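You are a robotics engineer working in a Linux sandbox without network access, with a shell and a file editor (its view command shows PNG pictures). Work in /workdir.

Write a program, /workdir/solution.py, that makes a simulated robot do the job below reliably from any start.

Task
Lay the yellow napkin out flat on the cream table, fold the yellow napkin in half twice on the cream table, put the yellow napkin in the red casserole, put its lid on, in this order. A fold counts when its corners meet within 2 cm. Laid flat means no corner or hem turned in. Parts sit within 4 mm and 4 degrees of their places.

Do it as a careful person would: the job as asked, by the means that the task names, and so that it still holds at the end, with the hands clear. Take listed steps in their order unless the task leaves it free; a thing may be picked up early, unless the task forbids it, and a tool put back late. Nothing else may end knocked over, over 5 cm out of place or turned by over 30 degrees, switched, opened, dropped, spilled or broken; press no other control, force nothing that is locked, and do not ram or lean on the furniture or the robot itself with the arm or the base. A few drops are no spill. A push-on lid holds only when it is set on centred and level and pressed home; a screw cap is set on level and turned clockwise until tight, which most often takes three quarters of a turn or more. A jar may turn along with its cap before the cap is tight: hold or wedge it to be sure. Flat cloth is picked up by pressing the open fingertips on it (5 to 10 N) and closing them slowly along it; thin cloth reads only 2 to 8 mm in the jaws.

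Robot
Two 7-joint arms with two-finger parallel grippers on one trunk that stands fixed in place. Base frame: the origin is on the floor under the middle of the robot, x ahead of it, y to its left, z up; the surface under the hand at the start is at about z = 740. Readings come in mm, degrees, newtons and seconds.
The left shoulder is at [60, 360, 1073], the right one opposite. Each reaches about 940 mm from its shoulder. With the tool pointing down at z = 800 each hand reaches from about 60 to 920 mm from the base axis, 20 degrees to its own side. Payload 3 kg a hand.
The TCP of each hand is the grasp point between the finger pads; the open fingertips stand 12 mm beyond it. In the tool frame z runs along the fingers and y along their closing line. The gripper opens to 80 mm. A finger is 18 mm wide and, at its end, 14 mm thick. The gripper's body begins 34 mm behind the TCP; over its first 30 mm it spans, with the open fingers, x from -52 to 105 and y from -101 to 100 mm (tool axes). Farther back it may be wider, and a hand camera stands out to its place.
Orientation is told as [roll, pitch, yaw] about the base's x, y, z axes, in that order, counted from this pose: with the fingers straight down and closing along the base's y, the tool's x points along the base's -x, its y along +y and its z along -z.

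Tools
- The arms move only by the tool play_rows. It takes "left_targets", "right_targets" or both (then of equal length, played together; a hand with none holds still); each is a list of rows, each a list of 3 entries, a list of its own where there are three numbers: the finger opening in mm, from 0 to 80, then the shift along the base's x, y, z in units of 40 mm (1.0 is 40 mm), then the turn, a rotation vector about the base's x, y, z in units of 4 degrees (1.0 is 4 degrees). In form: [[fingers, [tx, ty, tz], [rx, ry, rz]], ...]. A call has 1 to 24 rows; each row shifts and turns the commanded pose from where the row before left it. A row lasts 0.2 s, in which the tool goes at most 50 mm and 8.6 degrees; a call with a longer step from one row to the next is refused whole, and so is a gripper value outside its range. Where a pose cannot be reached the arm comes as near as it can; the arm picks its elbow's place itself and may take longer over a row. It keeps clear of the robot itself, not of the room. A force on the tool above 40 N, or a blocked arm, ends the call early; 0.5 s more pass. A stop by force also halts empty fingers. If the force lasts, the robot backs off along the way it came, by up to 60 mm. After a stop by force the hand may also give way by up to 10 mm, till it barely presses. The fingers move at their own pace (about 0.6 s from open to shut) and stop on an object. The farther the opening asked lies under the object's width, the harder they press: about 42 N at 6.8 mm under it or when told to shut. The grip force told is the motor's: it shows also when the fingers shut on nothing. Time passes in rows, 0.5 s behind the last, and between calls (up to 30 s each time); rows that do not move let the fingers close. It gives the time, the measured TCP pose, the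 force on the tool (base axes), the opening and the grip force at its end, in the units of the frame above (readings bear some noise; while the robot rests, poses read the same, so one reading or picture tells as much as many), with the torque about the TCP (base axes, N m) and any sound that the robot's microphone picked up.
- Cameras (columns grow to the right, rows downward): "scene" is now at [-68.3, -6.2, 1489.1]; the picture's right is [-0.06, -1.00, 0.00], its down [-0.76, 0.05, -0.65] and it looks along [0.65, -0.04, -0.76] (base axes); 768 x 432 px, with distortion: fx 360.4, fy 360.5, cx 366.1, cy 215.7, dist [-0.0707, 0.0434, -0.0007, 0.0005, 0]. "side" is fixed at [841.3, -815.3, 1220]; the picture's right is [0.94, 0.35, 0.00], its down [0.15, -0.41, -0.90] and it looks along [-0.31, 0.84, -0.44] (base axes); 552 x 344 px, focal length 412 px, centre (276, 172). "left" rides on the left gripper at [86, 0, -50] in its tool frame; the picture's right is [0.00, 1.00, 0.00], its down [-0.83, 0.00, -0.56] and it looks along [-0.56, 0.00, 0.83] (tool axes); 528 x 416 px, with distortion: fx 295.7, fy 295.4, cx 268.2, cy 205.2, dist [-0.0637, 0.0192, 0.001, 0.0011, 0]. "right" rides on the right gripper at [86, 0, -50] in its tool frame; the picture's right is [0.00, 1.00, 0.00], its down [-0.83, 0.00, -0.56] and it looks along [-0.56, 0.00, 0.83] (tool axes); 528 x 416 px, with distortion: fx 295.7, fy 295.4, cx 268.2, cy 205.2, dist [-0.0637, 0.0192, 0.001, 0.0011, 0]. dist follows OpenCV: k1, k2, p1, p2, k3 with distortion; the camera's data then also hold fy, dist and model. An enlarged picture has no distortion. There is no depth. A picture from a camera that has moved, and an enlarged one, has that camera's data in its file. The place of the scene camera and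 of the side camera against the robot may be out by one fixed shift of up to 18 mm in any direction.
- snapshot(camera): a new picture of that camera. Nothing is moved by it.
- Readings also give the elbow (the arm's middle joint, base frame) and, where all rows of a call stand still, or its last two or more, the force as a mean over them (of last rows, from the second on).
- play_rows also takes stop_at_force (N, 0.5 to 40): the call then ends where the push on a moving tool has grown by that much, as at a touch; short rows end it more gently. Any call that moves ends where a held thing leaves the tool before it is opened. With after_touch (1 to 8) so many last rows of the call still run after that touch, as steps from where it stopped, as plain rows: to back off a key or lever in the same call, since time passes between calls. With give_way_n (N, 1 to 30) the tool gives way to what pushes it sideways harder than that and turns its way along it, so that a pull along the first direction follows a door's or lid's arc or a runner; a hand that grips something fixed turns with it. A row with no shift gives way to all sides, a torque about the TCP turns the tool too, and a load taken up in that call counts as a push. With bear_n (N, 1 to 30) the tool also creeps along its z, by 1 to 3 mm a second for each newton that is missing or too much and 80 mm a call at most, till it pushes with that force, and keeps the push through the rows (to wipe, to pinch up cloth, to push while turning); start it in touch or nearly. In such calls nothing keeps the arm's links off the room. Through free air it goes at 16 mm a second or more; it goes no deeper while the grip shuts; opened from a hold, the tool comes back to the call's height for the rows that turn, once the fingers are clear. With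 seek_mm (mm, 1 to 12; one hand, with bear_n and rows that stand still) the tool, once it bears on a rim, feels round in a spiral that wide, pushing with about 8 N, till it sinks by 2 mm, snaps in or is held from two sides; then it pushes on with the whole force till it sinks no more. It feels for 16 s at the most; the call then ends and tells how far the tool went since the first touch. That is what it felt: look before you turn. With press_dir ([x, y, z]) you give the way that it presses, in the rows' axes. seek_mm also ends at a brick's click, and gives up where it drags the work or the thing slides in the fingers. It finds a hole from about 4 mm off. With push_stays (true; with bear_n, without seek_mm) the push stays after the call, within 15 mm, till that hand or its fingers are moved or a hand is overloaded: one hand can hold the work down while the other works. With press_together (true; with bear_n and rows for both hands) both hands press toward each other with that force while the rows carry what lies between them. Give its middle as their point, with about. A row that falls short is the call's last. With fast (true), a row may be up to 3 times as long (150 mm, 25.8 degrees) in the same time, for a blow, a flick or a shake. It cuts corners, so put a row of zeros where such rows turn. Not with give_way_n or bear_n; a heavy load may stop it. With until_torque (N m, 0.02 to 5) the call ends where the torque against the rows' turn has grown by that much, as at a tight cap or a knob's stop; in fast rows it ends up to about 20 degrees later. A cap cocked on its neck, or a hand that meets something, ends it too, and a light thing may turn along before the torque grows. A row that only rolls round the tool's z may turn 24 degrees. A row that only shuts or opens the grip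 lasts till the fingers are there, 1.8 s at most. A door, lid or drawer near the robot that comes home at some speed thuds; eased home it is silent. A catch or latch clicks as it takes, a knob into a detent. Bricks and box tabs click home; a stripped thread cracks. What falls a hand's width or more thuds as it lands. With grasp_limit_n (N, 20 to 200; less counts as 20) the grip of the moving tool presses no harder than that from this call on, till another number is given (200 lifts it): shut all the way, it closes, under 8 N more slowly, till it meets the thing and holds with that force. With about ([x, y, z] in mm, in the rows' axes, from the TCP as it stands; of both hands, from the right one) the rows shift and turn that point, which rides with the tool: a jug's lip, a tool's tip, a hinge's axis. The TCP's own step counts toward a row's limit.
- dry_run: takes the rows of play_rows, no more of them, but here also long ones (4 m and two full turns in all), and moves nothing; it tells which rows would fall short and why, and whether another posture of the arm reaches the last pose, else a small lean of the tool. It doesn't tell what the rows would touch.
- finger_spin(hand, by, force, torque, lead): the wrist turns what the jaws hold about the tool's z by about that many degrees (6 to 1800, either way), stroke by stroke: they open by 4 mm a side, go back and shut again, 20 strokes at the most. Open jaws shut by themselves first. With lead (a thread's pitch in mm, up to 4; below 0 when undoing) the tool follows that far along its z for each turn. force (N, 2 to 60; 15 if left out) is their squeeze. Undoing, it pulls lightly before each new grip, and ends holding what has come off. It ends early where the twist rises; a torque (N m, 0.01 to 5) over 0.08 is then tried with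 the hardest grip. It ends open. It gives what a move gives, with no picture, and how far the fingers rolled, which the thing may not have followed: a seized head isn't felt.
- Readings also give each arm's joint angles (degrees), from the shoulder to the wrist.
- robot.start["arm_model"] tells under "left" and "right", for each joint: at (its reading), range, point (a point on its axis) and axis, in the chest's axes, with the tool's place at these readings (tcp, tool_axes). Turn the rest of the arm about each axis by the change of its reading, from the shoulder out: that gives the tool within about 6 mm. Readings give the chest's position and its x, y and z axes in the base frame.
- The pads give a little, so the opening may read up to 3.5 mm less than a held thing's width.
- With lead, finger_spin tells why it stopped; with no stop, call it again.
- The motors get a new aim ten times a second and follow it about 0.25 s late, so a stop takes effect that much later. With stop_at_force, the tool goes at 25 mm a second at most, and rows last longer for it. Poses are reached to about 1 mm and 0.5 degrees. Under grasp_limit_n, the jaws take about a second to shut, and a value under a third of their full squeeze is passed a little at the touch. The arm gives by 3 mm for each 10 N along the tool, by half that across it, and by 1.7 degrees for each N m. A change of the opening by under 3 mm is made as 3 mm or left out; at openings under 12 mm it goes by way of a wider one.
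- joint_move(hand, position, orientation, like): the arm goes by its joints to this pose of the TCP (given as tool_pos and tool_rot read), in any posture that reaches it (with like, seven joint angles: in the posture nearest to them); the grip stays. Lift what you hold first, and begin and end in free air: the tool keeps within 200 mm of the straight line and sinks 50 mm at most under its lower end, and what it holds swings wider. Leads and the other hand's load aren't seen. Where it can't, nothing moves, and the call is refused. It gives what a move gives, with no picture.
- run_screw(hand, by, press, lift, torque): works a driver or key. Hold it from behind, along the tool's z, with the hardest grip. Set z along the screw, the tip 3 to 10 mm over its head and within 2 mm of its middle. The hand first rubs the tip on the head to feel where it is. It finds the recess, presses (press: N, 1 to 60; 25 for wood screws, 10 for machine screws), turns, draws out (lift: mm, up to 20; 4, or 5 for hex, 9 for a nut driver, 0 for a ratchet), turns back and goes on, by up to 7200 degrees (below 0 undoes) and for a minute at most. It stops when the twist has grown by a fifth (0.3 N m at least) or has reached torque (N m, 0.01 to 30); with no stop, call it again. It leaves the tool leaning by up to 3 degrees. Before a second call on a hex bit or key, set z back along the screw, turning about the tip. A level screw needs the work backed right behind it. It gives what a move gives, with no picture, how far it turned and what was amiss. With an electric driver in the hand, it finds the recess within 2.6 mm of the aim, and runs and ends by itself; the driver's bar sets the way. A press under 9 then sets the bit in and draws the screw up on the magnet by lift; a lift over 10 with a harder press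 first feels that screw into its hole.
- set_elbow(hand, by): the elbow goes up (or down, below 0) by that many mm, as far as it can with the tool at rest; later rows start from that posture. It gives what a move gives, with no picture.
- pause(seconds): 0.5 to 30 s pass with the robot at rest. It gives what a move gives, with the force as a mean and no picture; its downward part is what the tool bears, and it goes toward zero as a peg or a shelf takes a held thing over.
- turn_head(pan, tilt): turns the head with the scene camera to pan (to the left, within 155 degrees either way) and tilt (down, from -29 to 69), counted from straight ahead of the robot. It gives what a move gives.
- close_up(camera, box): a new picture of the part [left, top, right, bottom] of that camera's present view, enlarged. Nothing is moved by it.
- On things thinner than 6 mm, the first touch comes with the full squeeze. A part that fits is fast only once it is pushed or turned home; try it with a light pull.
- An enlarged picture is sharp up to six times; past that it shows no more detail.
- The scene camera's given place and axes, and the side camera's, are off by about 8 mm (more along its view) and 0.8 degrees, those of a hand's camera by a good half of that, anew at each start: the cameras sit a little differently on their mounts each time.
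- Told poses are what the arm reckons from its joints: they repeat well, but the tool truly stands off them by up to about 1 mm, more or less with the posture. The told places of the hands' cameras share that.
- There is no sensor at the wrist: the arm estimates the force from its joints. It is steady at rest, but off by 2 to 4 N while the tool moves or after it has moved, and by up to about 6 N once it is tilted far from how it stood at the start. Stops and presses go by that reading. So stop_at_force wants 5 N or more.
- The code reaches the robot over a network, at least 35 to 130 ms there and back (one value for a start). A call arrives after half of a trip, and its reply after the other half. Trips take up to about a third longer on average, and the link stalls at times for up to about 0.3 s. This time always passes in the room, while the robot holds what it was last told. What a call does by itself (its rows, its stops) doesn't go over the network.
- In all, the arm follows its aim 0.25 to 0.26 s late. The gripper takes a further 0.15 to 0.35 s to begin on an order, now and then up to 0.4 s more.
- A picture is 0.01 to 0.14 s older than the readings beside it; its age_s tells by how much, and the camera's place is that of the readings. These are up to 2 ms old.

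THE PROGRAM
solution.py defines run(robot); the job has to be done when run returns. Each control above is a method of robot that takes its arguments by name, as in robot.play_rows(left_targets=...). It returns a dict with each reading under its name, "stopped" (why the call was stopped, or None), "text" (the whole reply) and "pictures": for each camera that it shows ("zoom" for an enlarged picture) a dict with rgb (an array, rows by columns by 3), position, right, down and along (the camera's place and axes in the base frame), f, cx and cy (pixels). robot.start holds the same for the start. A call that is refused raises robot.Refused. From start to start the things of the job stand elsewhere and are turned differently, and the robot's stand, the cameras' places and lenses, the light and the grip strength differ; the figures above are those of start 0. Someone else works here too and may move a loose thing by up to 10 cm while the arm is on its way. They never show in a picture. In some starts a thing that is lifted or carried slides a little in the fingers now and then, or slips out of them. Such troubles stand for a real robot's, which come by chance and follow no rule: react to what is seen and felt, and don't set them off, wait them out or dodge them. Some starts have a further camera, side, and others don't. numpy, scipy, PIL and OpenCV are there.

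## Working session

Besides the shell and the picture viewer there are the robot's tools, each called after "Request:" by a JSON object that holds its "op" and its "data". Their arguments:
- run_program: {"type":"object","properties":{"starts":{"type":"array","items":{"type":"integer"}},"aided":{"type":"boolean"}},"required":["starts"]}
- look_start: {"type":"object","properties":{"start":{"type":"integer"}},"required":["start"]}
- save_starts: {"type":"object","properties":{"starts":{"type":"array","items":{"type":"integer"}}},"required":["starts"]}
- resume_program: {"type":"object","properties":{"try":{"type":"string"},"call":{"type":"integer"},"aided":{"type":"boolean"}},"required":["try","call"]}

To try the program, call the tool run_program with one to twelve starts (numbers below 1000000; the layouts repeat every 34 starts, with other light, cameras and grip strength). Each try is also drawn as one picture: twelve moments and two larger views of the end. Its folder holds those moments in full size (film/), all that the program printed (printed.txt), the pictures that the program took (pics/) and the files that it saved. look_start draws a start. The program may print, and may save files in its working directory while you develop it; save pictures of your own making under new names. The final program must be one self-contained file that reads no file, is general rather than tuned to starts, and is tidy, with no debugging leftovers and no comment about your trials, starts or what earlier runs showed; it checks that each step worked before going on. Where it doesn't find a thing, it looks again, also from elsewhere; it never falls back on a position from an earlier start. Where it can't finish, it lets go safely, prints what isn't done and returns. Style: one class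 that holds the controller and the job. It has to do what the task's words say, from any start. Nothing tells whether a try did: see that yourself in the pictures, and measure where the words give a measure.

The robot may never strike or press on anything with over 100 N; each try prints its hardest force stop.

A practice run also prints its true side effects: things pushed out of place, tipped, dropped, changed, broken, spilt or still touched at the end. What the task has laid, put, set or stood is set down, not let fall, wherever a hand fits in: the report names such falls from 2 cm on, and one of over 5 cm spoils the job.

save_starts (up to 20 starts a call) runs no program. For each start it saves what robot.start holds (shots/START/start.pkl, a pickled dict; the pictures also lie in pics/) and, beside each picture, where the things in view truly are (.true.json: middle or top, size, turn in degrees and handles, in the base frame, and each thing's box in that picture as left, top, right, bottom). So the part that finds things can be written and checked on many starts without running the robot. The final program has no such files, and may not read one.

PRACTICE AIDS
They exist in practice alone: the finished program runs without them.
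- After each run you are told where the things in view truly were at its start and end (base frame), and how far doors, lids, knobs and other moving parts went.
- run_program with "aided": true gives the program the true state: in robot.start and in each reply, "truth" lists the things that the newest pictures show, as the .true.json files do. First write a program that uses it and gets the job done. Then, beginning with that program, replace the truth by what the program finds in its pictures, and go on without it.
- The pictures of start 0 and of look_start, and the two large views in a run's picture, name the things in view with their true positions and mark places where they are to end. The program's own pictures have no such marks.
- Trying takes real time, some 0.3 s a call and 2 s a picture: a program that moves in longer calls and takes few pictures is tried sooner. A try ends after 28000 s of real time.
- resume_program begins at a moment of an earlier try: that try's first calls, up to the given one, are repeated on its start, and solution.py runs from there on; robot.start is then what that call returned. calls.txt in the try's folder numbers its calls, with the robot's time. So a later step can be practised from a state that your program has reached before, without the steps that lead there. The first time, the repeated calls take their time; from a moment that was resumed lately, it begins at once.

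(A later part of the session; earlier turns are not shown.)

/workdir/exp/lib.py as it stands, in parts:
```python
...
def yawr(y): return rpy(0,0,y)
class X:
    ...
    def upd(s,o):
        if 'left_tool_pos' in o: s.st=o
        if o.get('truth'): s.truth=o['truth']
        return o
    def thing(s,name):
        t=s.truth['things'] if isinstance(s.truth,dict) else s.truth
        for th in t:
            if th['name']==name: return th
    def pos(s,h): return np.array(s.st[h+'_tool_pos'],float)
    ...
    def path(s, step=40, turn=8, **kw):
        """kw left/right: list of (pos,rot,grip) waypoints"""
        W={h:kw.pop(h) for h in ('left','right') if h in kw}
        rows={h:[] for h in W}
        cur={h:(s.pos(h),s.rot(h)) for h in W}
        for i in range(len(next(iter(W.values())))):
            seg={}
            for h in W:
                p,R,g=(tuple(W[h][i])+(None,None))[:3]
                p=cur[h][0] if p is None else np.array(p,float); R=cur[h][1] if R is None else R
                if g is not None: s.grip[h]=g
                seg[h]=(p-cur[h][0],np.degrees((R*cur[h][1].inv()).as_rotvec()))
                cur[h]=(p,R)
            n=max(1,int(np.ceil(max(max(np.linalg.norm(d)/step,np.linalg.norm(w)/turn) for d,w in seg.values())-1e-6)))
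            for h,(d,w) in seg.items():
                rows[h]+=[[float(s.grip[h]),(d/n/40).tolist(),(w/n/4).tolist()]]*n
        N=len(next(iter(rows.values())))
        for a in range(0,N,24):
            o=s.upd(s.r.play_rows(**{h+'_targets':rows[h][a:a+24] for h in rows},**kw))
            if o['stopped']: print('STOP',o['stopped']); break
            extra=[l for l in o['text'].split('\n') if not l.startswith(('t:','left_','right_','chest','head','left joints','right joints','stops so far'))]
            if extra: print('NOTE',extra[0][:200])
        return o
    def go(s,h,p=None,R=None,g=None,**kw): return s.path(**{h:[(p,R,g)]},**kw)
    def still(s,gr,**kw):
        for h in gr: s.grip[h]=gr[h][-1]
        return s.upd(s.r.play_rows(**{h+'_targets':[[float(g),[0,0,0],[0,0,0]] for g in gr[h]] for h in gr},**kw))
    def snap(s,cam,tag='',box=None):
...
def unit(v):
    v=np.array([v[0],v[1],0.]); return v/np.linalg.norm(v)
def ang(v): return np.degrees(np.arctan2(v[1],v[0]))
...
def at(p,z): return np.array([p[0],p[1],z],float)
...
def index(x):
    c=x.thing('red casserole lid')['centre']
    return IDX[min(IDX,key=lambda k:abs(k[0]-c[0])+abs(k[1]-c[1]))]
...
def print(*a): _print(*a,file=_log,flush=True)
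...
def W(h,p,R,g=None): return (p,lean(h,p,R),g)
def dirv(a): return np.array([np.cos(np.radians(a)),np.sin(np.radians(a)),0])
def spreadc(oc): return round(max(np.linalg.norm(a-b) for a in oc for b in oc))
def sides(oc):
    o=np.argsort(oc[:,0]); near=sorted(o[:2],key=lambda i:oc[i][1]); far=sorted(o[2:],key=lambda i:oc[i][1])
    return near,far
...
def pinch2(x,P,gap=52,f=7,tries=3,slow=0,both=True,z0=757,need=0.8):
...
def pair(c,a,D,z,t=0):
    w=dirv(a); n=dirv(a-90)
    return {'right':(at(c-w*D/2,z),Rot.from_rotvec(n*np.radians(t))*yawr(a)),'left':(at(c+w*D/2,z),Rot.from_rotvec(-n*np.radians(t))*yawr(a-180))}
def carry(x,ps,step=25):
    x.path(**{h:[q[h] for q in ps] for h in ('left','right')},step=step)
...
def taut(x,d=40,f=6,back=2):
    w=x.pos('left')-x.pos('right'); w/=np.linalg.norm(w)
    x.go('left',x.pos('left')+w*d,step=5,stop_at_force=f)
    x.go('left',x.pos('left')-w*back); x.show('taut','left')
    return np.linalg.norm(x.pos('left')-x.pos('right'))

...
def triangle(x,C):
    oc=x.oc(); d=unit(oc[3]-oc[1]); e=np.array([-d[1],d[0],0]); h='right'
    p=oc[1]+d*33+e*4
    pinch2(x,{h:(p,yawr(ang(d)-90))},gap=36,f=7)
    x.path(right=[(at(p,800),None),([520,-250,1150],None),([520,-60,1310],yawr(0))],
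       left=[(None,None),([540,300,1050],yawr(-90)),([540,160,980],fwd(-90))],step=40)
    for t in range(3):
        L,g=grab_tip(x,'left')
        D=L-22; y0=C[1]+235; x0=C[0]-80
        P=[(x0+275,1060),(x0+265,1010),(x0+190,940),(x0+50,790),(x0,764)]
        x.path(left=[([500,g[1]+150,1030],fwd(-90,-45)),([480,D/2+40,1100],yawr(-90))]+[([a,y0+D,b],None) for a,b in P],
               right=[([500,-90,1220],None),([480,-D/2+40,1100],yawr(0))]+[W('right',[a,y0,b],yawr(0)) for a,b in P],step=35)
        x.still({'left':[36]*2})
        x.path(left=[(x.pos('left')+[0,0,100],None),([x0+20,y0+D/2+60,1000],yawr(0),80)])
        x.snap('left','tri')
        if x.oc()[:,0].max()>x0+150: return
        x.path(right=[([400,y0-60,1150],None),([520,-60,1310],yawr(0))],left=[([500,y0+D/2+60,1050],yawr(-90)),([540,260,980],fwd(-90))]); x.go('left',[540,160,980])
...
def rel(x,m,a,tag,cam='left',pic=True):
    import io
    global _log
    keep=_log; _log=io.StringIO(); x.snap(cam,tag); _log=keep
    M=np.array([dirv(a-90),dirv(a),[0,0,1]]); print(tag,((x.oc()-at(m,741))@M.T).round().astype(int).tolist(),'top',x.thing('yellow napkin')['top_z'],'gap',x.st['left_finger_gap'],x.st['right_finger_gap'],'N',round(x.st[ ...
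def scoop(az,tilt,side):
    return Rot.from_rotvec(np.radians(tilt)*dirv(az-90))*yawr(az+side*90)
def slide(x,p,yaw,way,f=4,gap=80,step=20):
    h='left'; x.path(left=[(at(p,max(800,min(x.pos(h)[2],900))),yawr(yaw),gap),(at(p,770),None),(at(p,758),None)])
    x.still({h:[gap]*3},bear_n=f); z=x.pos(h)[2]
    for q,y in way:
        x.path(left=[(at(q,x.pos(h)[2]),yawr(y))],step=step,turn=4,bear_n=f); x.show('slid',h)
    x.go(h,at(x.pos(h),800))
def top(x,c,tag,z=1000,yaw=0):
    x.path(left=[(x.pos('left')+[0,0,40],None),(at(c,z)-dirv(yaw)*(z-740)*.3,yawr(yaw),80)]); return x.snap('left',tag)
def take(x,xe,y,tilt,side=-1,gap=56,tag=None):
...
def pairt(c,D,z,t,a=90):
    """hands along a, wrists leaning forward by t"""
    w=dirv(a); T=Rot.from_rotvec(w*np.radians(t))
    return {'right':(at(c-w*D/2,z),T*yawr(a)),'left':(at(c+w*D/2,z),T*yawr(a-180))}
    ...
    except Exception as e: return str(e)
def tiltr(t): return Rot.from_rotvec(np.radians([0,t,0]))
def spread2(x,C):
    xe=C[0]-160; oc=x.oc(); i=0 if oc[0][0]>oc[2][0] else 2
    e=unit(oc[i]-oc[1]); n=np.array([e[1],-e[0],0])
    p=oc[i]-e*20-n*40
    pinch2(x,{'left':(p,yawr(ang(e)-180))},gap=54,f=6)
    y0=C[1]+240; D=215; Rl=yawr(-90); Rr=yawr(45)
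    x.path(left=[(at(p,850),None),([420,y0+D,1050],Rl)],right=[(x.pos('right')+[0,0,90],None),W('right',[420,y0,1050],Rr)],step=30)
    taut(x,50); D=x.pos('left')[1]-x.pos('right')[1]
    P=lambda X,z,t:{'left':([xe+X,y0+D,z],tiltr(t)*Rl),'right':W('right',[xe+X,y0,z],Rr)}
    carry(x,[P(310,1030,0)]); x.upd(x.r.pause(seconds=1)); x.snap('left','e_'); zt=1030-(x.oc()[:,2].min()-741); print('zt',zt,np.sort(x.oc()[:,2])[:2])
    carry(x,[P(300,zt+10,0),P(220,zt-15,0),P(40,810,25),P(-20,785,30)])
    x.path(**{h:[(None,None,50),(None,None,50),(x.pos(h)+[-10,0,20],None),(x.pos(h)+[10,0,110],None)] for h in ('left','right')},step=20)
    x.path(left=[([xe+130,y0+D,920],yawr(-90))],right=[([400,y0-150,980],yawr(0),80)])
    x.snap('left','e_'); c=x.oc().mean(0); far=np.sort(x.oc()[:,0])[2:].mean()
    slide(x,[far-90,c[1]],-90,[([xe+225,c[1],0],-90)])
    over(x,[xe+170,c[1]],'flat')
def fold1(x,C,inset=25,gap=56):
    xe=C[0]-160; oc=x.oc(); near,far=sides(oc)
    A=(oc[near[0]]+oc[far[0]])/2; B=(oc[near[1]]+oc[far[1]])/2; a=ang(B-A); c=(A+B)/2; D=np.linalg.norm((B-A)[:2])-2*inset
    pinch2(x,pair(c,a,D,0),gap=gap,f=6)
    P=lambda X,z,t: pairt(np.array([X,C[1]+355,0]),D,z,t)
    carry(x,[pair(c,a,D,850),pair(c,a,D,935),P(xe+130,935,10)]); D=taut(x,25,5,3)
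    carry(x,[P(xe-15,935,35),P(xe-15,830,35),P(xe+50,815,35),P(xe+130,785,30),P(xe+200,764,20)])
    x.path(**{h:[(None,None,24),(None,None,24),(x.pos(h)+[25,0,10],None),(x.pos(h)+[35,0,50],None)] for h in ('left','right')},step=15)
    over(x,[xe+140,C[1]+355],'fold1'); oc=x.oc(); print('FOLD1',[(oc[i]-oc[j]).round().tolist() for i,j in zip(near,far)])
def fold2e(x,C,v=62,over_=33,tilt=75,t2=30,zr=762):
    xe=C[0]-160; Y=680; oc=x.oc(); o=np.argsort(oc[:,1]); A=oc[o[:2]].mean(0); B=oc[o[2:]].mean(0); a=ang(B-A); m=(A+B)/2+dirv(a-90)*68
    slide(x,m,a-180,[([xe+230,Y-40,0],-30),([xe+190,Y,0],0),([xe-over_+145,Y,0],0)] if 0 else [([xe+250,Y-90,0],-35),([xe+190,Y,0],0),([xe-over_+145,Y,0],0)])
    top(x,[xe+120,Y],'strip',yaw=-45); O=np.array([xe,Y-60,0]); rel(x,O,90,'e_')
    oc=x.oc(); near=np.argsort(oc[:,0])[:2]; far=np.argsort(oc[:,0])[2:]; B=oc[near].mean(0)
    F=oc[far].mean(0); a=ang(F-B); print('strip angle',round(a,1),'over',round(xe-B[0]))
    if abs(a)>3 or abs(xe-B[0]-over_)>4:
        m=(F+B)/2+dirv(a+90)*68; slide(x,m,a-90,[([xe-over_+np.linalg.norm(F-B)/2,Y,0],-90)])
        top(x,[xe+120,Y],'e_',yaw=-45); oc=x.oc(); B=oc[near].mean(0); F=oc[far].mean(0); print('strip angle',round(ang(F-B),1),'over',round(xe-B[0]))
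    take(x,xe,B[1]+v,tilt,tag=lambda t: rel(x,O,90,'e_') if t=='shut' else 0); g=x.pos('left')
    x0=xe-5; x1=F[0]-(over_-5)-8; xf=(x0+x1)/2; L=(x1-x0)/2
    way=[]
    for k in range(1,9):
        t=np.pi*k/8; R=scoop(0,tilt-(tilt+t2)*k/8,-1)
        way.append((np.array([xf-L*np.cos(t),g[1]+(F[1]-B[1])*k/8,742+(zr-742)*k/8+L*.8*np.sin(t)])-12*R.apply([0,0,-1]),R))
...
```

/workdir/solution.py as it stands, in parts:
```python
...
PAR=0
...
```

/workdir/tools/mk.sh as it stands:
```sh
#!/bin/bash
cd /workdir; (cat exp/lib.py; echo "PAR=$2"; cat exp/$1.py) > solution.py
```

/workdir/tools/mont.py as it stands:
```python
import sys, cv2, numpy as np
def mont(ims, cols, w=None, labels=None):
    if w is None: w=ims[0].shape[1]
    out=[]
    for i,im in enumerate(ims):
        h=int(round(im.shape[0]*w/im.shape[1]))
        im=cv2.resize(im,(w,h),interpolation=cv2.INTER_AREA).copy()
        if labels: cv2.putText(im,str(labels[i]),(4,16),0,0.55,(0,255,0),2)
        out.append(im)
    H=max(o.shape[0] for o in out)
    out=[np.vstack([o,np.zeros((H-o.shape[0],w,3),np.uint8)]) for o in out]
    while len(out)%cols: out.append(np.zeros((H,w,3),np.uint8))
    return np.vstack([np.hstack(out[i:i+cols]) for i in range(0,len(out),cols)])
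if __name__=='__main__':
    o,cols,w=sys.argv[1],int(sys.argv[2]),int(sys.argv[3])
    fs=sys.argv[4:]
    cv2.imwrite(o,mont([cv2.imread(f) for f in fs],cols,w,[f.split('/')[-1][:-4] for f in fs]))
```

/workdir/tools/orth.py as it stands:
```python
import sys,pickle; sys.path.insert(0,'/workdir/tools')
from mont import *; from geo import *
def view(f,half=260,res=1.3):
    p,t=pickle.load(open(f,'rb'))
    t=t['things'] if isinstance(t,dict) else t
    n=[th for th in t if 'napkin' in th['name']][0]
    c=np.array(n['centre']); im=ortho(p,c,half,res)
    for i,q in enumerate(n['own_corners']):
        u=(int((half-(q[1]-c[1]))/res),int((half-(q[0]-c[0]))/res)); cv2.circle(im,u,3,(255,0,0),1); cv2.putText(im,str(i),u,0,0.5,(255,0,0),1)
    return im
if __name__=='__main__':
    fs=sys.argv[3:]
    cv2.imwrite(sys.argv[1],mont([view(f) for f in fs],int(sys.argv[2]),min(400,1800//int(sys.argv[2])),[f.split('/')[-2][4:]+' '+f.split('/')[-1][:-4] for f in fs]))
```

```bash
cd /workdir; python3 - <<'EOF'
s=open('exp/lib.py').read()
s=s[:s.index('def tiltr(t)')]
s=s.replace("print('STOP',o['stopped']); break","print('STOP',round(o['t']),o['stopped'][:130]) if 'as was asked' not in o['stopped'] else 0; break")
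s=s.replace("if extra: print('NOTE',extra[0][:200])","if extra: print('NOTE',round(o['t']),extra[0].replace('out of reach, approached as far as the arm can','')[:120])")
s=s.replace("D=L-22; y0=C[1]+235; x0=C[0]-80","D=L-22; y0=max(C[1]+235,220); x0=C[0]-80")
s+='''
def tiltr(t): return Rot.from_rotvec(np.radians([0,t,0]))
def jq(x,tag): print('Q',tag,np.round(x.st['left_joint angles']).astype(int).tolist(),np.round(x.st['right_joint angles']).astype(int).tolist())
def spread2(x,C,xend=15):
    xe=C[0]-160; oc=x.oc(); i=0 if oc[0][0]>oc[2][0] else 2
    e=unit(oc[i]-oc[1]); n=np.array([e[1],-e[0],0])
    p=oc[i]-e*20-n*40
    pinch2(x,{'left':(p,yawr(ang(e)-180))},gap=54,f=6)
    y0=max(275,C[1]+230); D=215; Rl=yawr(-90); Rr=yawr(45)
    x.path(left=[(at(p,850),None),([450,y0+D,1050],Rl)],right=[(x.pos('right')+[0,0,90],None),W('right',[450,y0,1050],Rr)],step=30)
    taut(x,50); D=x.pos('left')[1]-x.pos('right')[1]
    P=lambda X,z,t:{'left':([xe+xend+X,y0+D,z],tiltr(t)*Rl),'right':W('right',[xe+xend+X,y0,z],tiltr(t*.6)*Rr)}
    carry(x,[P(320,1030,0)]); x.upd(x.r.pause(seconds=1)); x.snap('left','e_'); oc=x.oc(); zt=1030-(oc[:,2].min()-741); print('zt',zt,oc[np.argsort(oc[:,2])[:2]].tolist())
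    carry(x,[P(310,zt+10,0),P(230,zt-15,0),P(60,815,30),P(0,785,35)]); jq(x,'laid')
    x.path(**{h:[(None,None,50),(None,None,50),(x.pos(h)+[0,0,25],None),(x.pos(h)+[50,0,110],None)] for h in ('left','right')},step=20)
    x.path(left=[([xe+170,y0+D,960],yawr(-45))],right=[([450,y0-280,1000],yawr(0),80)])
    x.snap('left','over'); c=x.oc().mean(0); far=np.sort(x.oc()[:,0])[2:].mean()
    slide(x,[far-60,c[1]+30],0,[([xe+255,y0+150,0],0)])
    x.go('left',[xe+90,y0+170,1060],yawr(0)); x.snap('left','flat'); jq(x,'flat')
def fold1(x,C,inset=25,gap=56):
    xe=C[0]-160; oc=x.oc(); near,far=sides(oc); y=max(275,C[1]+225)+120
    A=(oc[near[0]]+oc[far[0]])/2; B=(oc[near[1]]+oc[far[1]])/2; a=ang(B-A); c=(A+B)/2; D=np.linalg.norm((B-A)[:2])-2*inset
    carry(x,[pair(c,a,D+60,900)],step=40)
    pinch2(x,pair(c,a,D,0),gap=gap,f=6)
    P=lambda X,z,t: pairt(np.array([X,y,0]),D,z,t)
    carry(x,[pair(c,a,D,850),P(xe+150,935,10)]); D0=D; D=taut(x,25,5,3); print('taut',round(D-D0))
    carry(x,[P(xe-15,935,45),P(xe-15,830,45),P(xe+50,815,40),P(xe+130,785,25),P(xe+190,764,15)]); jq(x,'fold1')
    x.path(**{h:[(None,None,24),(None,None,24),(x.pos(h)+[22,0,12],None),(x.pos(h)+[22,0,60],None)] for h in ('left','right')},step=15)
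    x.path(left=[(x.pos('left')+[0,0,60],None),([xe+90,y+50,1020],yawr(0),80)],right=[(x.pos('right')+[0,-30,60],None),([450,-250,1000],yawr(0),80)])
    x.snap('left','fold1'); oc=x.oc(); print('FOLD1',[(oc[i]-oc[j]).round().tolist() for i,j in zip(near,far)])
def fold2e(x,C,v=62,over_=33,tilt=75,t2=30,zr=762):
    xe=C[0]-160; Y=680; oc=x.oc(); o=np.argsort(oc[:,1]); A=oc[o[:2]].mean(0); B=oc[o[2:]].mean(0); a=ang(B-A); m=(A+B)/2+dirv(a-90)*68+dirv(a)*20
    slide(x,m,a-90,[([xe+230,Y-90,0],55),([xe+170,Y,0],90),([xe-over_+125,Y,0],90)])
    top(x,[xe+120,Y],'strip',yaw=45); O=np.array([xe,Y-60,0]); jq(x,'strip')
    oc=x.oc(); near=np.argsort(oc[:,0])[:2]; far=np.argsort(oc[:,0])[2:]; B=oc[near].mean(0)
    F=oc[far].mean(0); a=ang(F-B); ov=xe+288-F[0]; print('strip angle',round(a,1),'over',round(ov))
    if abs(a)>3 or abs(ov-over_)>4:
        m=F-dirv(a)*144+dirv(a+90)*68; slide(x,m,a+90,[([xe-over_+144,Y,0],90)])
        top(x,[xe+120,Y],'e_',yaw=45); oc=x.oc(); B=oc[near].mean(0); F=oc[far].mean(0); print('strip angle',round(ang(F-B),1),'over',round(xe+288-F[0]))
    take(x,xe,B[1]+v,tilt,side=1,tag=lambda t: rel(x,O,90,'e_') if t=='shut' else 0); g=x.pos('left'); jq(x,'take')
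    x0=xe-5; x1=F[0]-(over_-5)-8; xf=(x0+x1)/2; L=(x1-x0)/2
    way=[]
    for k in range(1,9):
        t=np.pi*k/8; R=scoop(0,tilt-(tilt+t2)*k/8,1)
        way.append((np.array([xf-L*np.cos(t),g[1]+(F[1]-B[1])*k/8,742+(zr-742)*k/8+L*.8*np.sin(t)])-12*R.apply([0,0,-1]),R))
    x.path(left=way,step=20); jq(x,'flip')
    x.path(left=[(None,None,16),(None,None,16),(x.pos('left')+[40,0,5],None),(x.pos('left')+[45,0,60],None)],step=12)
    top(x,[xf+70,Y],'fold2',900,yaw=45); rel(x,O,90,'e_'); print('FOLD2',spreadc(x.oc()))
def stow3(x,C,v=55,over_=33,Y=680):
    xe=C[0]-160; oc=x.oc(); Q=oc.mean(0); c=Q+[-62,62,0]; O=np.array([xe,Y,0])
    slide(x,c,90,[([xe+150,Y,0],45),([xe+110,Y,0],0),([xe-over_+62,Y,0],0)],gap=50)
    top(x,[xe+90,Y],'sq',900,yaw=45); rel(x,O,90,'e_'); Q=x.oc().mean(0)
    take(x,xe,Q[1]+v,75,side=1,tag=lambda t: rel(x,O,90,'e_') if t=='shut' else 0); g=x.pos('left')
    X=C[0]+66-v; print('gap',x.st['left_finger_gap'])
    x.path(left=[(g+[30,0,60],scoop(0,55,1)),([xe+110,g[1],900],scoop(0,15,1)),([470,500,980],yawr(45)),([X,C[1]+72,980],yawr(0))],step=25)
    x.upd(x.r.pause(seconds=1)); rel(x,C,90,'e_'); jq(x,'hang')
    x.path(left=[([X,C[1]+a,z],None) for a,z in ((72,885),(66,868),(35,842),(-5,802),(-28,785))],step=15); rel(x,C,90,'e_')
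    x.path(left=[(None,None,16),(None,None,16),([X,C[1]-62,785],None),([X,C[1]-62,850],None)],step=12)
    top(x,C,'in',960); rel(x,C,90,'e_'); print('spread',spreadc(x.oc()))
'''
open('exp/lib.py','w').write(s)
EOF
cat > exp/e31.py <<'EOF'
def run(robot):
    x=X(robot); C=np.array(x.thing('red casserole')['centre'])
    try:
        triangle(x,C); spread2(x,C); fold1(x,C); fold2e(x,C); stow3(x,C)
    except Exception as e: print('EXC',repr(e))
EOF
cat > tools/sum.sh <<'EOF'
#!/bin/bash
R=$1; PAT=$2; shift 2
for d in $(ls -d runs/${R}_* | sort -V); do echo == ${d#*_}; grep -E "$PAT" $d/log.txt | cut -c1-150 | head -14; done
N=$(ls -d runs/${R}_* | wc -l)
[ -n "$1" ] && python3 tools/orth.py view/m0.png $N $(for t in "$@"; do for d in $(ls -d runs/${R}_start* | sort -V); do ls $d/*_${t}_left.pkl; done; done 2>/dev/null)
EOF
chmod +x tools/sum.sh; tools/mk.sh e31 0
```

```text
(no output)
```

Request:
{"op": "run_program", "data": {"starts": [0,2,4,6,9,19], "aided": true}}

```text
start 0: the program ran to its end; ended at 200 s after 105 calls; force stops 1, the hardest at 40 N; side effects: none; picture: runs/052_start0/film.png
truly, at the start (base frame, mm): yellow napkin middle [601.0, -295.0, 746.0], its own corners [[530.0, -298.0, 741.0], [427.0, -397.0, 742.0], [607.0, -229.0, 748.0], [794.0, -228.0, 749.0]], 53% lying open; cream table top [647.0, 345.0, 740.0], turned -90.0 degrees; hot box top [415.0, -20.0, 748.0], turned -90.0 degrees; red casserole lid middle [736.0, 67.0, 763.0], turned 24.0 degrees; red casserole middle [415.0, -20.0, 775.0], turned -90.0 degrees
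truly, at the end (base frame, mm): yellow napkin middle [442.0, 55.0, 777.0], its own corners [[482.0, 177.0, 743.0], [523.0, 111.0, 765.0], [372.0, -23.0, 758.0], [459.0, 14.0, 749.0]], 28% lying open; cream table top [647.0, 345.0, 740.0], turned -90.0 degrees; hot box top [415.0, -20.0, 748.0], turned -90.0 degrees; red casserole lid middle [736.0, 67.0, 763.0], turned 24.0 degrees; red casserole middle [415.0, -20.0, 775.0], turned -90.0 degrees

start 2: the program ran to its end; ended at 178 s after 95 calls; force stops 0; side effects: none; picture: runs/052_start2/film.png
truly, at the start (base frame, mm): yellow napkin middle [682.0, -289.0, 746.0], its own corners [[610.0, -296.0, 741.0], [518.0, -404.0, 743.0], [688.0, -223.0, 748.0], [869.0, -205.0, 749.0]], 54% lying open; cream table top [647.0, 345.0, 740.0], turned -90.0 degrees; hot box top [415.0, -20.0, 748.0], turned -90.0 degrees; red casserole lid middle [730.0, 27.0, 763.0], turned 17.0 degrees; red casserole middle [415.0, -20.0, 775.0], turned -90.0 degrees
truly, at the end (base frame, mm): yellow napkin middle [424.0, 5.0, 768.0], its own corners [[490.0, 28.0, 768.0], [475.0, 60.0, 792.0], [416.0, 46.0, 749.0], [342.0, -25.0, 749.0]], 21% lying open; cream table top [647.0, 345.0, 740.0], turned -90.0 degrees; hot box top [415.0, -20.0, 748.0], turned -90.0 degrees; red casserole lid middle [730.0, 27.0, 763.0], turned 17.0 degrees; red casserole middle [415.0, -20.0, 775.0], turned -90.0 degrees

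start 4: the program ran to its end; ended at 185 s after 89 calls; force stops 0; side effects: none; picture: runs/052_start4/film.png
truly, at the start (base frame, mm): yellow napkin middle [685.0, -290.0, 745.0], its own corners [[603.0, -281.0, 741.0], [506.0, -381.0, 743.0], [699.0, -228.0, 743.0], [880.0, -236.0, 755.0]], 53% lying open; cream table top [647.0, 345.0, 740.0], turned -90.0 degrees; hot box top [415.0, -20.0, 748.0], turned -90.0 degrees; red casserole lid middle [742.0, 46.0, 763.0], turned -30.0 degrees; red casserole middle [415.0, -20.0, 775.0], turned -90.0 degrees
truly, at the end (base frame, mm): yellow napkin middle [287.0, 685.0, 727.0], its own corners [[272.0, 612.0, 741.0], [243.0, 627.0, 652.0], [244.0, 621.0, 652.0], [264.0, 628.0, 748.0]], 23% lying open; cream table top [647.0, 345.0, 740.0], turned -90.0 degrees; hot box top [415.0, -20.0, 748.0], turned -90.0 degrees; red casserole lid middle [742.0, 46.0, 763.0], turned -30.0 degrees; red casserole middle [415.0, -20.0, 775.0], turned -90.0 degrees

start 6: the program ran to its end; ended at 194 s after 95 calls; force stops 0; side effects: none; picture: runs/052_start6/film.png
truly, at the start (base frame, mm): yellow napkin middle [674.0, -274.0, 746.0], its own corners [[599.0, -276.0, 741.0], [495.0, -367.0, 745.0], [691.0, -209.0, 753.0], [870.0, -220.0, 750.0]], 51% lying open; cream table top [647.0, 345.0, 740.0], turned -90.0 degrees; hot box top [415.0, -20.0, 748.0], turned -90.0 degrees; red casserole lid middle [753.0, 4.0, 763.0], turned -112.0 degrees; red casserole middle [415.0, -20.0, 775.0], turned -90.0 degrees
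truly, at the end (base frame, mm): yellow napkin middle [287.0, 687.0, 727.0], its own corners [[273.0, 618.0, 741.0], [242.0, 626.0, 651.0], [242.0, 621.0, 651.0], [268.0, 627.0, 745.0]], 23% lying open; cream table top [647.0, 345.0, 740.0], turned -90.0 degrees; hot box top [415.0, -20.0, 748.0], turned -90.0 degrees; red casserole lid middle [753.0, 4.0, 763.0], turned -112.0 degrees; red casserole middle [415.0, -20.0, 775.0], turned -90.0 degrees

start 9: the program ran to its end; ended at 191 s after 95 calls; force stops 0; side effects: none; picture: runs/052_start9/film.png
truly, at the start (base frame, mm): yellow napkin middle [649.0, -285.0, 746.0], its own corners [[574.0, -272.0, 741.0], [458.0, -346.0, 743.0], [669.0, -223.0, 750.0], [851.0, -261.0, 750.0]], 53% lying open; cream table top [647.0, 345.0, 740.0], turned -90.0 degrees; hot box top [415.0, -20.0, 748.0], turned -90.0 degrees; red casserole lid middle [769.0, 87.0, 763.0], turned 63.0 degrees; red casserole middle [415.0, -20.0, 775.0], turned -90.0 degrees
truly, at the end (base frame, mm): yellow napkin middle [447.0, 38.0, 776.0], its own corners [[429.0, 119.0, 751.0], [507.0, 120.0, 799.0], [361.0, -5.0, 750.0], [430.0, -61.0, 749.0]], 28% lying open; cream table top [647.0, 345.0, 740.0], turned -90.0 degrees; hot box top [415.0, -20.0, 748.0], turned -90.0 degrees; red casserole lid middle [769.0, 87.0, 763.0], turned 63.0 degrees; red casserole middle [415.0, -20.0, 775.0], turned -90.0 degrees

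start 19: the program ran to its end; ended at 193 s after 89 calls; force stops 0; side effects: none; picture: runs/052_start19/film.png
truly, at the start (base frame, mm): yellow napkin middle [650.0, -206.0, 746.0], its own corners [[580.0, -203.0, 741.0], [462.0, -276.0, 741.0], [662.0, -143.0, 743.0], [852.0, -167.0, 749.0]], 54% lying open; cream table top [647.0, 445.0, 740.0], turned -90.0 degrees; hot box top [415.0, 80.0, 748.0], turned -90.0 degrees; red casserole lid middle [795.0, 153.0, 763.0], turned 128.0 degrees; red casserole middle [415.0, 80.0, 775.0], turned -90.0 degrees
truly, at the end (base frame, mm): yellow napkin middle [453.0, 128.0, 778.0], its own corners [[454.0, 235.0, 741.0], [355.0, 194.0, 812.0], [368.0, 44.0, 749.0], [490.0, 40.0, 754.0]], 31% lying open; cream table top [647.0, 445.0, 740.0], turned -90.0 degrees; hot box top [415.0, 80.0, 748.0], turned -90.0 degrees; red casserole lid middle [795.0, 153.0, 763.0], turned 128.0 degrees; red casserole middle [415.0, 80.0, 775.0], turned -90.0 degrees
```

```bash
cd /workdir; tools/sum.sh 052 "flat left|over left|FOLD|spread|EXC|STOP|NOTE|strip a|zt|^taut [0-9-]" over flat fold1 fold2 in
```

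```text
== start0
zt 997.0 [[588.0, 543.0, 774.0], [561.0, 259.0, 780.0]]
  snap 4 over left [[467, 261, 741], [279, 274, 741], [258, 544, 742], [467, 547, 741]] top 763.0 open 0.81
STOP 76 stopped in row 6 (left hand): the force on the tool passed its limit at 40 N (the readings are from after the stop); the commanded
  snap 5 flat left [[467, 262, 741], [279, 274, 741], [258, 544, 742], [467, 547, 741]] top 763.0 open 0.81
taut 13
FOLD1 [[-113.0, 6.0, 6.0], [-115.0, 3.0, 0.0]]
strip angle -22.6 over 50
strip angle -22.5 over 54
FOLD2 130
spread 229
== start2
zt 997.0 [[578.0, 272.0, 774.0], [583.0, 549.0, 797.0]]
  snap 4 over left [[465, 263, 741], [282, 260, 742], [273, 538, 741], [452, 545, 741]] top 763.0 open 0.75
  snap 5 flat left [[526, 258, 741], [344, 261, 742], [333, 539, 741], [518, 546, 741]] top 763.0 open 0.76
taut 9
FOLD1 [[-115.0, 6.0, 0.0], [-115.0, 1.0, 0.0]]
strip angle 0.3 over 28
strip angle -0.3 over 33
FOLD2 111
spread 164
== start4
zt 997.0 [[585.0, 273.0, 774.0], [639.0, 519.0, 802.0]]
  snap 4 over left [[470, 265, 741], [275, 278, 741], [269, 540, 741], [452, 551, 741]] top 763.0 open 0.78
  snap 5 flat left [[549, 250, 741], [356, 280, 741], [367, 539, 741], [554, 539, 741]] top 763.0 open 0.78
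taut 9
FOLD1 [[-114.0, 8.0, 5.0], [-116.0, -2.0, 0.0]]
strip angle -1.0 over 30
FOLD2 109
spread 98
== start6
zt 995.0 [[582.0, 274.0, 776.0], [579.0, 539.0, 797.0]]
  snap 4 over left [[467, 262, 741], [284, 272, 741], [272, 537, 741], [454, 547, 741]] top 764.0 open 0.76
  snap 5 flat left [[562, 250, 741], [380, 270, 741], [379, 533, 741], [564, 536, 741]] top 764.0 open 0.76
taut 10
FOLD1 [[-116.0, 2.0, 4.0], [-115.0, -1.0, 0.0]]
strip angle -0.1 over 28
strip angle -0.1 over 28
FOLD2 112
spread 98
== start9
zt 993.0 [[579.0, 544.0, 778.0], [564.0, 262.0, 779.0]]
  snap 4 over left [[466, 265, 741], [284, 265, 742], [241, 549, 740], [464, 551, 741]] top 763.0 open 0.79
  snap 5 flat left [[548, 256, 741], [367, 264, 742], [331, 547, 743], [555, 542, 741]] top 763.0 open 0.8
taut 14
FOLD1 [[-118.0, 24.0, 0.0], [-76.0, 25.0, 0.0]]
strip angle -3.9 over 29
strip angle -0.6 over 33
FOLD2 117
spread 203
== start19
zt 1004.0 [[568.0, 303.0, 767.0], [582.0, 589.0, 778.0]]
  snap 4 over left [[457, 286, 741], [295, 300, 742], [259, 583, 742], [467, 575, 741]] top 759.0 open 0.79
  snap 5 flat left [[540, 283, 741], [379, 301, 742], [330, 583, 741], [555, 572, 741]] top 757.0 open 0.8
taut 14
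NOTE 110 right hand : row 4 (row 4: the arm is stretched; short by 7.0 mm and 0.0 degrees)
FOLD1 [[-119.0, 32.0, 0.0], [-76.0, 28.0, 0.0]]
strip angle -1.6 over 29
FOLD2 122
spread 213
```

```bash
cd /workdir; tools/sum.sh 052 "zzzz" over >/dev/null; grep -n "" runs/052_start2/calls.txt | sed -n 14,36p | cut -c1-120
```

```text
14:14 31.4 s play_rows
15:15 31.5 s snapshot
16:16 36.0 s play_rows
17:17 36.9 s play_rows
18:18 38.1 s play_rows
19:19 40.5 s play_rows
20:20 41.2 s play_rows
21:21 44.0 s play_rows
22:22 46.4 s play_rows
23:23 47.1 s play_rows
24:24 48.9 s play_rows
25:25 50.5 s pause
26:26 50.5 s snapshot
27:27 54.9 s play_rows
28:28 57.9 s play_rows
29:29 60.3 s play_rows
30:30 60.3 s snapshot
31:31 63.1 s play_rows
32:32 64.3 s play_rows
33:33 66.0 s play_rows
34:34 67.1 s play_rows
35:35 69.3 s play_rows
36:36 69.4 s snapshot
```

View /workdir/view/m0.png

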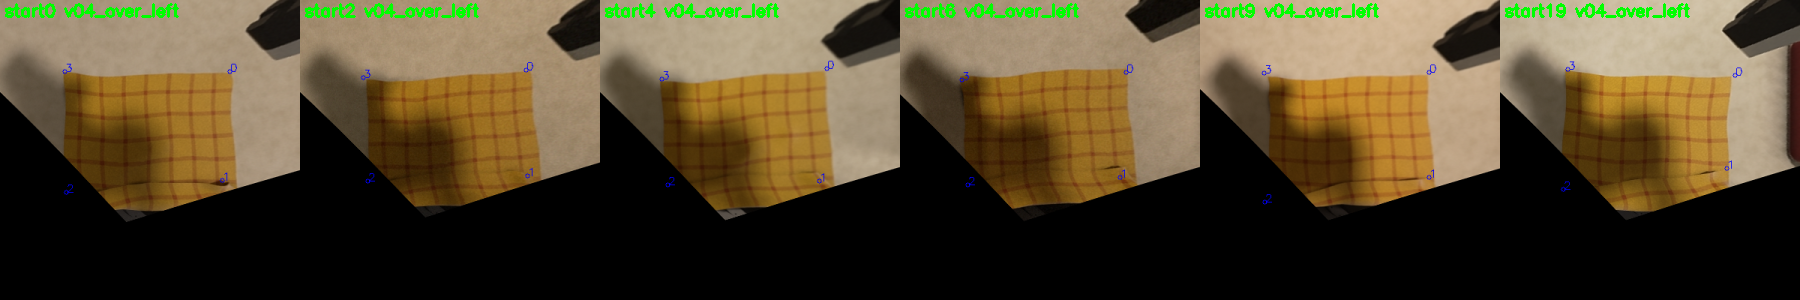

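```bash
cd /workdir; cat > exp/e30.py <<'EOF'
def run(robot):
    x=X(robot); x.snap('left','s'); C=np.array(x.thing('red casserole')['centre']); xe=C[0]-160; h='left'
    c=x.oc().mean(0); far=np.sort(x.oc()[:,0])[2:].mean(); p=np.array([far-40,c[1]+20,0])
    x.path(left=[(at(p,850),yawr(0),80),(at(p,770),None),(at(p,758),None)]); x.still({h:[80]*3},bear_n=4)
    for F in PAR:
        x.path(left=[([xe+F-40,p[1],x.pos(h)[2]],None)],step=10,bear_n=4); x.snap(h,'e_'); print('pushed',F,x.oc().astype(int).tolist()); jq(x,'')
    x.path(left=[([xe+275,p[1],x.pos(h)[2]],None)],step=20,bear_n=4); x.go(h,at(x.pos(h),800))
    x.go('left',[xe+90,p[1],1060],yawr(0)); x.snap('left','flat')
EOF
tools/mk.sh e30 "(190,175,160,145)"
```

```text
(no output)
```

Request:
{"op": "resume_program", "data": {"try": "052_start2", "call": 30, "aided": true}}

```text
start 2: the program ran to its end; ended at 74 s after 15 calls; force stops 1, the hardest at 40 N; side effects: none; picture: runs/053_start2/film.png
truly, at the start (base frame, mm): yellow napkin middle [682.0, -289.0, 746.0], its own corners [[610.0, -296.0, 741.0], [518.0, -404.0, 743.0], [688.0, -223.0, 748.0], [869.0, -205.0, 749.0]], 54% lying open; cream table top [647.0, 345.0, 740.0], turned -90.0 degrees; hot box top [415.0, -20.0, 748.0], turned -90.0 degrees; red casserole lid middle [730.0, 27.0, 763.0], turned 17.0 degrees; red casserole middle [415.0, -20.0, 775.0], turned -90.0 degrees
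truly, at the end (base frame, mm): yellow napkin middle [321.0, 400.0, 726.0], its own corners [[453.0, 259.0, 741.0], [230.0, 262.0, 663.0], [239.0, 536.0, 648.0], [453.0, 547.0, 741.0]], 75% lying open; cream table top [647.0, 345.0, 740.0], turned -90.0 degrees; hot box top [415.0, -20.0, 748.0], turned -90.0 degrees; red casserole lid middle [730.0, 27.0, 763.0], turned 17.0 degrees; red casserole middle [415.0, -20.0, 775.0], turned -90.0 degrees
```

```bash
cd /workdir; tools/sum.sh 053 "pushed|^Q|flat|NOTE|STOP"
```

```text
== start2
pushed 190 [[459, 264, 741], [278, 259, 742], [267, 539, 744], [444, 544, 741]]
Q  [-10, 19, 0, 161, -2, 0, -9] [22, 2, 21, 128, 0, 51, 43]
pushed 175 [[433, 262, 741], [298, 260, 664], [235, 528, 624], [424, 546, 741]]
Q  [-11, 18, 0, 164, -2, -2, -10] [22, 2, 21, 128, 0, 51, 43]
pushed 160 [[423, 262, 741], [232, 245, 633], [233, 527, 610], [412, 545, 741]]
Q  [-11, 18, 0, 166, -2, -4, -10] [22, 2, 21, 128, 0, 51, 43]
pushed 145 [[408, 263, 741], [236, 247, 616], [247, 526, 592], [397, 545, 741]]
Q  [-11, 17, -1, 168, -2, -6, -10] [22, 2, 21, 128, 0, 51, 43]
STOP 70 stopped in row 8 (left hand): the force on the tool passed its limit at 40 N (the readings are from after the stop); the commanded
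  snap 6 flat left [[453, 259, 741], [230, 262, 663], [239, 536, 648], [453, 547, 741]] top 747.0 open 0.75
```

```bash
cd /workdir; grep -E "slid|STOP|NOTE" runs/050_start17/log.txt | cut -c1-200; tail -12 runs/053_start2/calls.txt; cat runs/053_start2/printed.txt | head; ls runs/053_start2
```

```text
slid l 74 [474, 641, 753] F [-2, 0, 6] gap 80.1 0 
slid l 75 [402, 640, 753] F [-1, -1, 4] gap 79.9 0 
slid l 80 [421, 640, 753] F [0, 2, 5] gap 79.9 0 
slid l 86 [401, 641, 753] F [0, -1, 2] gap 80.1 0 
slid l 93 [381, 641, 753] F [-1, 0, 1] gap 79.9 0 
slid l 100 [366, 641, 753] F [-2, 0, 5] gap 79.9 0 
slid l 106 [351, 640, 753] F [-1, 0, 5] gap 80.1 0 
slid l 113 [335, 640, 753] F [-4, 0, 2] gap 80.1 0 
slid l 120 [320, 640, 754] F [-2, 0, -1] gap 80.1 0 
34 64.9 s play_rows
35 65.0 s snapshot
36 66.0 s play_rows
37 66.0 s snapshot
38 67.0 s play_rows
39 67.1 s snapshot
40 68.1 s play_rows
41 68.1 s snapshot
42 70.3 s play_rows
43 71.3 s play_rows
44 73.4 s play_rows
45 73.5 s snapshot
calls.txt
film
film.png
log.txt
pics
printed.txt
solution.py
v01_s_left.pkl
v01_s_left.png
v02_e__left.pkl
v02_e__left.png
v03_e__left.pkl
v03_e__left.png
v04_e__left.pkl
v04_e__left.png
v05_e__left.pkl
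v05_e__left.png
v06_flat_left.pkl
v06_flat_left.png
```

```bash
cd /workdir; python3 - <<'EOF'
s=open('exp/lib.py').read()
s=s.replace("def slide(x,p,yaw,way,f=4,","def slide(x,p,yaw,way,f=7,")
s=s.replace("slide(x,[far-60,c[1]+30],0,[([xe+255,y0+150,0],0)])","slide(x,[far-60,c[1]+10],0,[([xe+220,c[1]+40,0],0),([xe+220,600,0],0),([xe+100,600,0],0),([xe+255,600,0],0),([xe+255,y0+130,0],0)])")
open('exp/lib.py','w').write(s)
EOF
tools/mk.sh e31 0
```

```text
(no output)
```

Request:
{"op": "run_program", "data": {"starts": [0,2,4,6,9,19], "aided": true}}

```text
start 0: the program ran to its end; ended at 196 s after 104 calls; force stops 0; side effects: none; picture: runs/054_start0/film.png
truly, at the start (base frame, mm): yellow napkin middle [601.0, -295.0, 746.0], its own corners [[530.0, -298.0, 741.0], [427.0, -397.0, 742.0], [607.0, -229.0, 748.0], [794.0, -228.0, 749.0]], 53% lying open; cream table top [647.0, 345.0, 740.0], turned -90.0 degrees; hot box top [415.0, -20.0, 748.0], turned -90.0 degrees; red casserole lid middle [736.0, 67.0, 763.0], turned 24.0 degrees; red casserole middle [415.0, -20.0, 775.0], turned -90.0 degrees
truly, at the end (base frame, mm): yellow napkin middle [451.0, 50.0, 775.0], its own corners [[460.0, 160.0, 741.0], [474.0, 127.0, 748.0], [352.0, -53.0, 749.0], [512.0, -28.0, 749.0]], 27% lying open; cream table top [647.0, 345.0, 740.0], turned -90.0 degrees; hot box top [415.0, -20.0, 748.0], turned -90.0 degrees; red casserole lid middle [736.0, 67.0, 763.0], turned 24.0 degrees; red casserole middle [415.0, -20.0, 775.0], turned -90.0 degrees

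start 2: the program ran to its end; ended at 207 s after 109 calls; force stops 1, the hardest at 40 N; side effects: none; picture: runs/054_start2/film.png
truly, at the start (base frame, mm): yellow napkin middle [682.0, -289.0, 746.0], its own corners [[610.0, -296.0, 741.0], [518.0, -404.0, 743.0], [688.0, -223.0, 748.0], [869.0, -205.0, 749.0]], 54% lying open; cream table top [647.0, 345.0, 740.0], turned -90.0 degrees; hot box top [415.0, -20.0, 748.0], turned -90.0 degrees; red casserole lid middle [730.0, 27.0, 763.0], turned 17.0 degrees; red casserole middle [415.0, -20.0, 775.0], turned -90.0 degrees
truly, at the end (base frame, mm): yellow napkin middle [447.0, 31.0, 779.0], its own corners [[469.0, 150.0, 741.0], [385.0, 57.0, 749.0], [316.0, -16.0, 765.0], [410.0, 63.0, 802.0]], 29% lying open; cream table top [647.0, 345.0, 740.0], turned -90.0 degrees; hot box top [415.0, -20.0, 748.0], turned -90.0 degrees; red casserole lid middle [730.0, 27.0, 763.0], turned 17.0 degrees; red casserole middle [415.0, -20.0, 775.0], turned -90.0 degrees

start 4: the program ran to its end; ended at 204 s after 99 calls; force stops 0; side effects: none; picture: runs/054_start4/film.png
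truly, at the start (base frame, mm): yellow napkin middle [685.0, -290.0, 745.0], its own corners [[603.0, -281.0, 741.0], [506.0, -381.0, 743.0], [699.0, -228.0, 743.0], [880.0, -236.0, 755.0]], 53% lying open; cream table top [647.0, 345.0, 740.0], turned -90.0 degrees; hot box top [415.0, -20.0, 748.0], turned -90.0 degrees; red casserole lid middle [742.0, 46.0, 763.0], turned -30.0 degrees; red casserole middle [415.0, -20.0, 775.0], turned -90.0 degrees
truly, at the end (base frame, mm): yellow napkin middle [441.0, 21.0, 776.0], its own corners [[400.0, 120.0, 768.0], [402.0, 110.0, 790.0], [372.0, -120.0, 758.0], [422.0, -114.0, 762.0]], 32% lying open; cream table top [647.0, 345.0, 740.0], turned -90.0 degrees; hot box top [415.0, -20.0, 748.0], turned -90.0 degrees; red casserole lid middle [742.0, 46.0, 763.0], turned -30.0 degrees; red casserole middle [415.0, -20.0, 775.0], turned -90.0 degrees

start 6: the program ran to its end; ended at 207 s after 99 calls; force stops 1, the hardest at 40 N; side effects: none; picture: runs/054_start6/film.png
truly, at the start (base frame, mm): yellow napkin middle [674.0, -274.0, 746.0], its own corners [[599.0, -276.0, 741.0], [495.0, -367.0, 745.0], [691.0, -209.0, 753.0], [870.0, -220.0, 750.0]], 51% lying open; cream table top [647.0, 345.0, 740.0], turned -90.0 degrees; hot box top [415.0, -20.0, 748.0], turned -90.0 degrees; red casserole lid middle [753.0, 4.0, 763.0], turned -112.0 degrees; red casserole middle [415.0, -20.0, 775.0], turned -90.0 degrees
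truly, at the end (base frame, mm): yellow napkin middle [446.0, 30.0, 780.0], its own corners [[474.0, 118.0, 770.0], [457.0, 145.0, 799.0], [402.0, 25.0, 766.0], [383.0, -56.0, 776.0]], 25% lying open; cream table top [647.0, 345.0, 740.0], turned -90.0 degrees; hot box top [415.0, -20.0, 748.0], turned -90.0 degrees; red casserole lid middle [753.0, 4.0, 763.0], turned -112.0 degrees; red casserole middle [415.0, -20.0, 775.0], turned -90.0 degrees

start 9: the program ran to its end; ended at 197 s after 99 calls; force stops 2, the hardest at 40 N; side effects: none; picture: runs/054_start9/film.png
truly, at the start (base frame, mm): yellow napkin middle [649.0, -285.0, 746.0], its own corners [[574.0, -272.0, 741.0], [458.0, -346.0, 743.0], [669.0, -223.0, 750.0], [851.0, -261.0, 750.0]], 53% lying open; cream table top [647.0, 345.0, 740.0], turned -90.0 degrees; hot box top [415.0, -20.0, 748.0], turned -90.0 degrees; red casserole lid middle [769.0, 87.0, 763.0], turned 63.0 degrees; red casserole middle [415.0, -20.0, 775.0], turned -90.0 degrees
truly, at the end (base frame, mm): yellow napkin middle [442.0, 43.0, 775.0], its own corners [[439.0, 130.0, 746.0], [370.0, 90.0, 764.0], [424.0, 32.0, 761.0], [399.0, -49.0, 749.0]], 24% lying open; cream table top [647.0, 345.0, 740.0], turned -90.0 degrees; hot box top [415.0, -20.0, 748.0], turned -90.0 degrees; red casserole lid middle [769.0, 87.0, 763.0], turned 63.0 degrees; red casserole middle [415.0, -20.0, 775.0], turned -90.0 degrees

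start 19: the program ran to its end; ended at 207 s after 99 calls; force stops 2, the hardest at 40 N; side effects: none; picture: runs/054_start19/film.png
truly, at the start (base frame, mm): yellow napkin middle [650.0, -206.0, 746.0], its own corners [[580.0, -203.0, 741.0], [462.0, -276.0, 741.0], [662.0, -143.0, 743.0], [852.0, -167.0, 749.0]], 54% lying open; cream table top [647.0, 445.0, 740.0], turned -90.0 degrees; hot box top [415.0, 80.0, 748.0], turned -90.0 degrees; red casserole lid middle [795.0, 153.0, 763.0], turned 128.0 degrees; red casserole middle [415.0, 80.0, 775.0], turned -90.0 degrees
truly, at the end (base frame, mm): yellow napkin middle [427.0, 80.0, 759.0], its own corners [[342.0, 25.0, 770.0], [332.0, 17.0, 762.0], [334.0, 17.0, 752.0], [516.0, 14.0, 759.0]], 31% lying open; cream table top [647.0, 445.0, 740.0], turned -90.0 degrees; hot box top [415.0, 80.0, 748.0], turned -90.0 degrees; red casserole lid middle [795.0, 153.0, 763.0], turned 128.0 degrees; red casserole middle [415.0, 80.0, 775.0], turned -90.0 degrees
```

```bash
cd /workdir; tools/sum.sh 054 "flat left|FOLD|spread|EXC|STOP|NOTE|strip a|^taut [0-9-]" flat fold1 fold2 in
```

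```text
== start0
  snap 5 flat left [[551, 245, 741], [375, 315, 742], [421, 585, 745], [572, 534, 741]] top 763.0 open 0.7
taut 20
FOLD1 [[-218.0, -41.0, 0.0], [-97.0, 23.0, 0.0]]
strip angle -8.5 over 18
strip angle -2.7 over 36
FOLD2 139
spread 239
== start2
  snap 5 flat left [[542, 264, 741], [272, 366, 741], [393, 623, 741], [565, 539, 741]] top 759.0 open 0.77
taut 22
FOLD1 [[-4.0, 105.0, -1.0], [198.0, 92.0, 1.0]]
strip angle -1.2 over 38
strip angle -0.9 over 34
FOLD2 208
spread 227
== start4
  snap 5 flat left [[557, 271, 741], [369, 324, 742], [438, 579, 743], [570, 537, 741]] top 765.0 open 0.66
taut 23
FOLD1 [[-84.0, 30.0, 0.0], [-8.0, 39.0, 0.0]]
strip angle -2.3 over 28
strip angle -0.6 over 32
FOLD2 89
spread 242
== start6
STOP 70 stopped in row 2 (left hand): the force on the tool passed its limit at 40 N (the readings are from after the stop); the commanded
  snap 5 flat left [[597, 258, 741], [421, 275, 742], [424, 548, 742], [586, 543, 741]] top 769.0 open 0.72
taut 15
FOLD1 [[-117.0, 8.0, 0.0], [-116.0, 0.0, 0.0]]
strip angle 0.3 over 28
strip angle 0.3 over 30
FOLD2 146
spread 215
== start9
STOP 69 stopped in row 1 (left hand): the force on the tool passed its limit at 40 N (the readings are from after the stop); the commanded
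  snap 5 flat left [[559, 252, 741], [380, 293, 742], [401, 577, 741], [571, 539, 741]] top 774.0 open 0.73
taut 21
FOLD1 [[-113.0, 7.0, 0.0], [-116.0, 3.0, 0.0]]
strip angle -0.1 over 28
strip angle -0.2 over 34
FOLD2 112
spread 183
== start19
  snap 5 flat left [[537, 277, 741], [253, 351, 741], [332, 632, 742], [569, 566, 741]] top 765.0 open 0.9
taut 22
FOLD1 [[10.0, -12.0, 0.0], [-44.0, -16.0, 0.0]]
STOP 121 stopped in row 1 (left hand): the force on the tool passed its limit at 40 N (the readings are from after the stop); the commanded
strip angle -0.6 over 27
strip angle 0.5 over 32
FOLD2 171
spread 184
```

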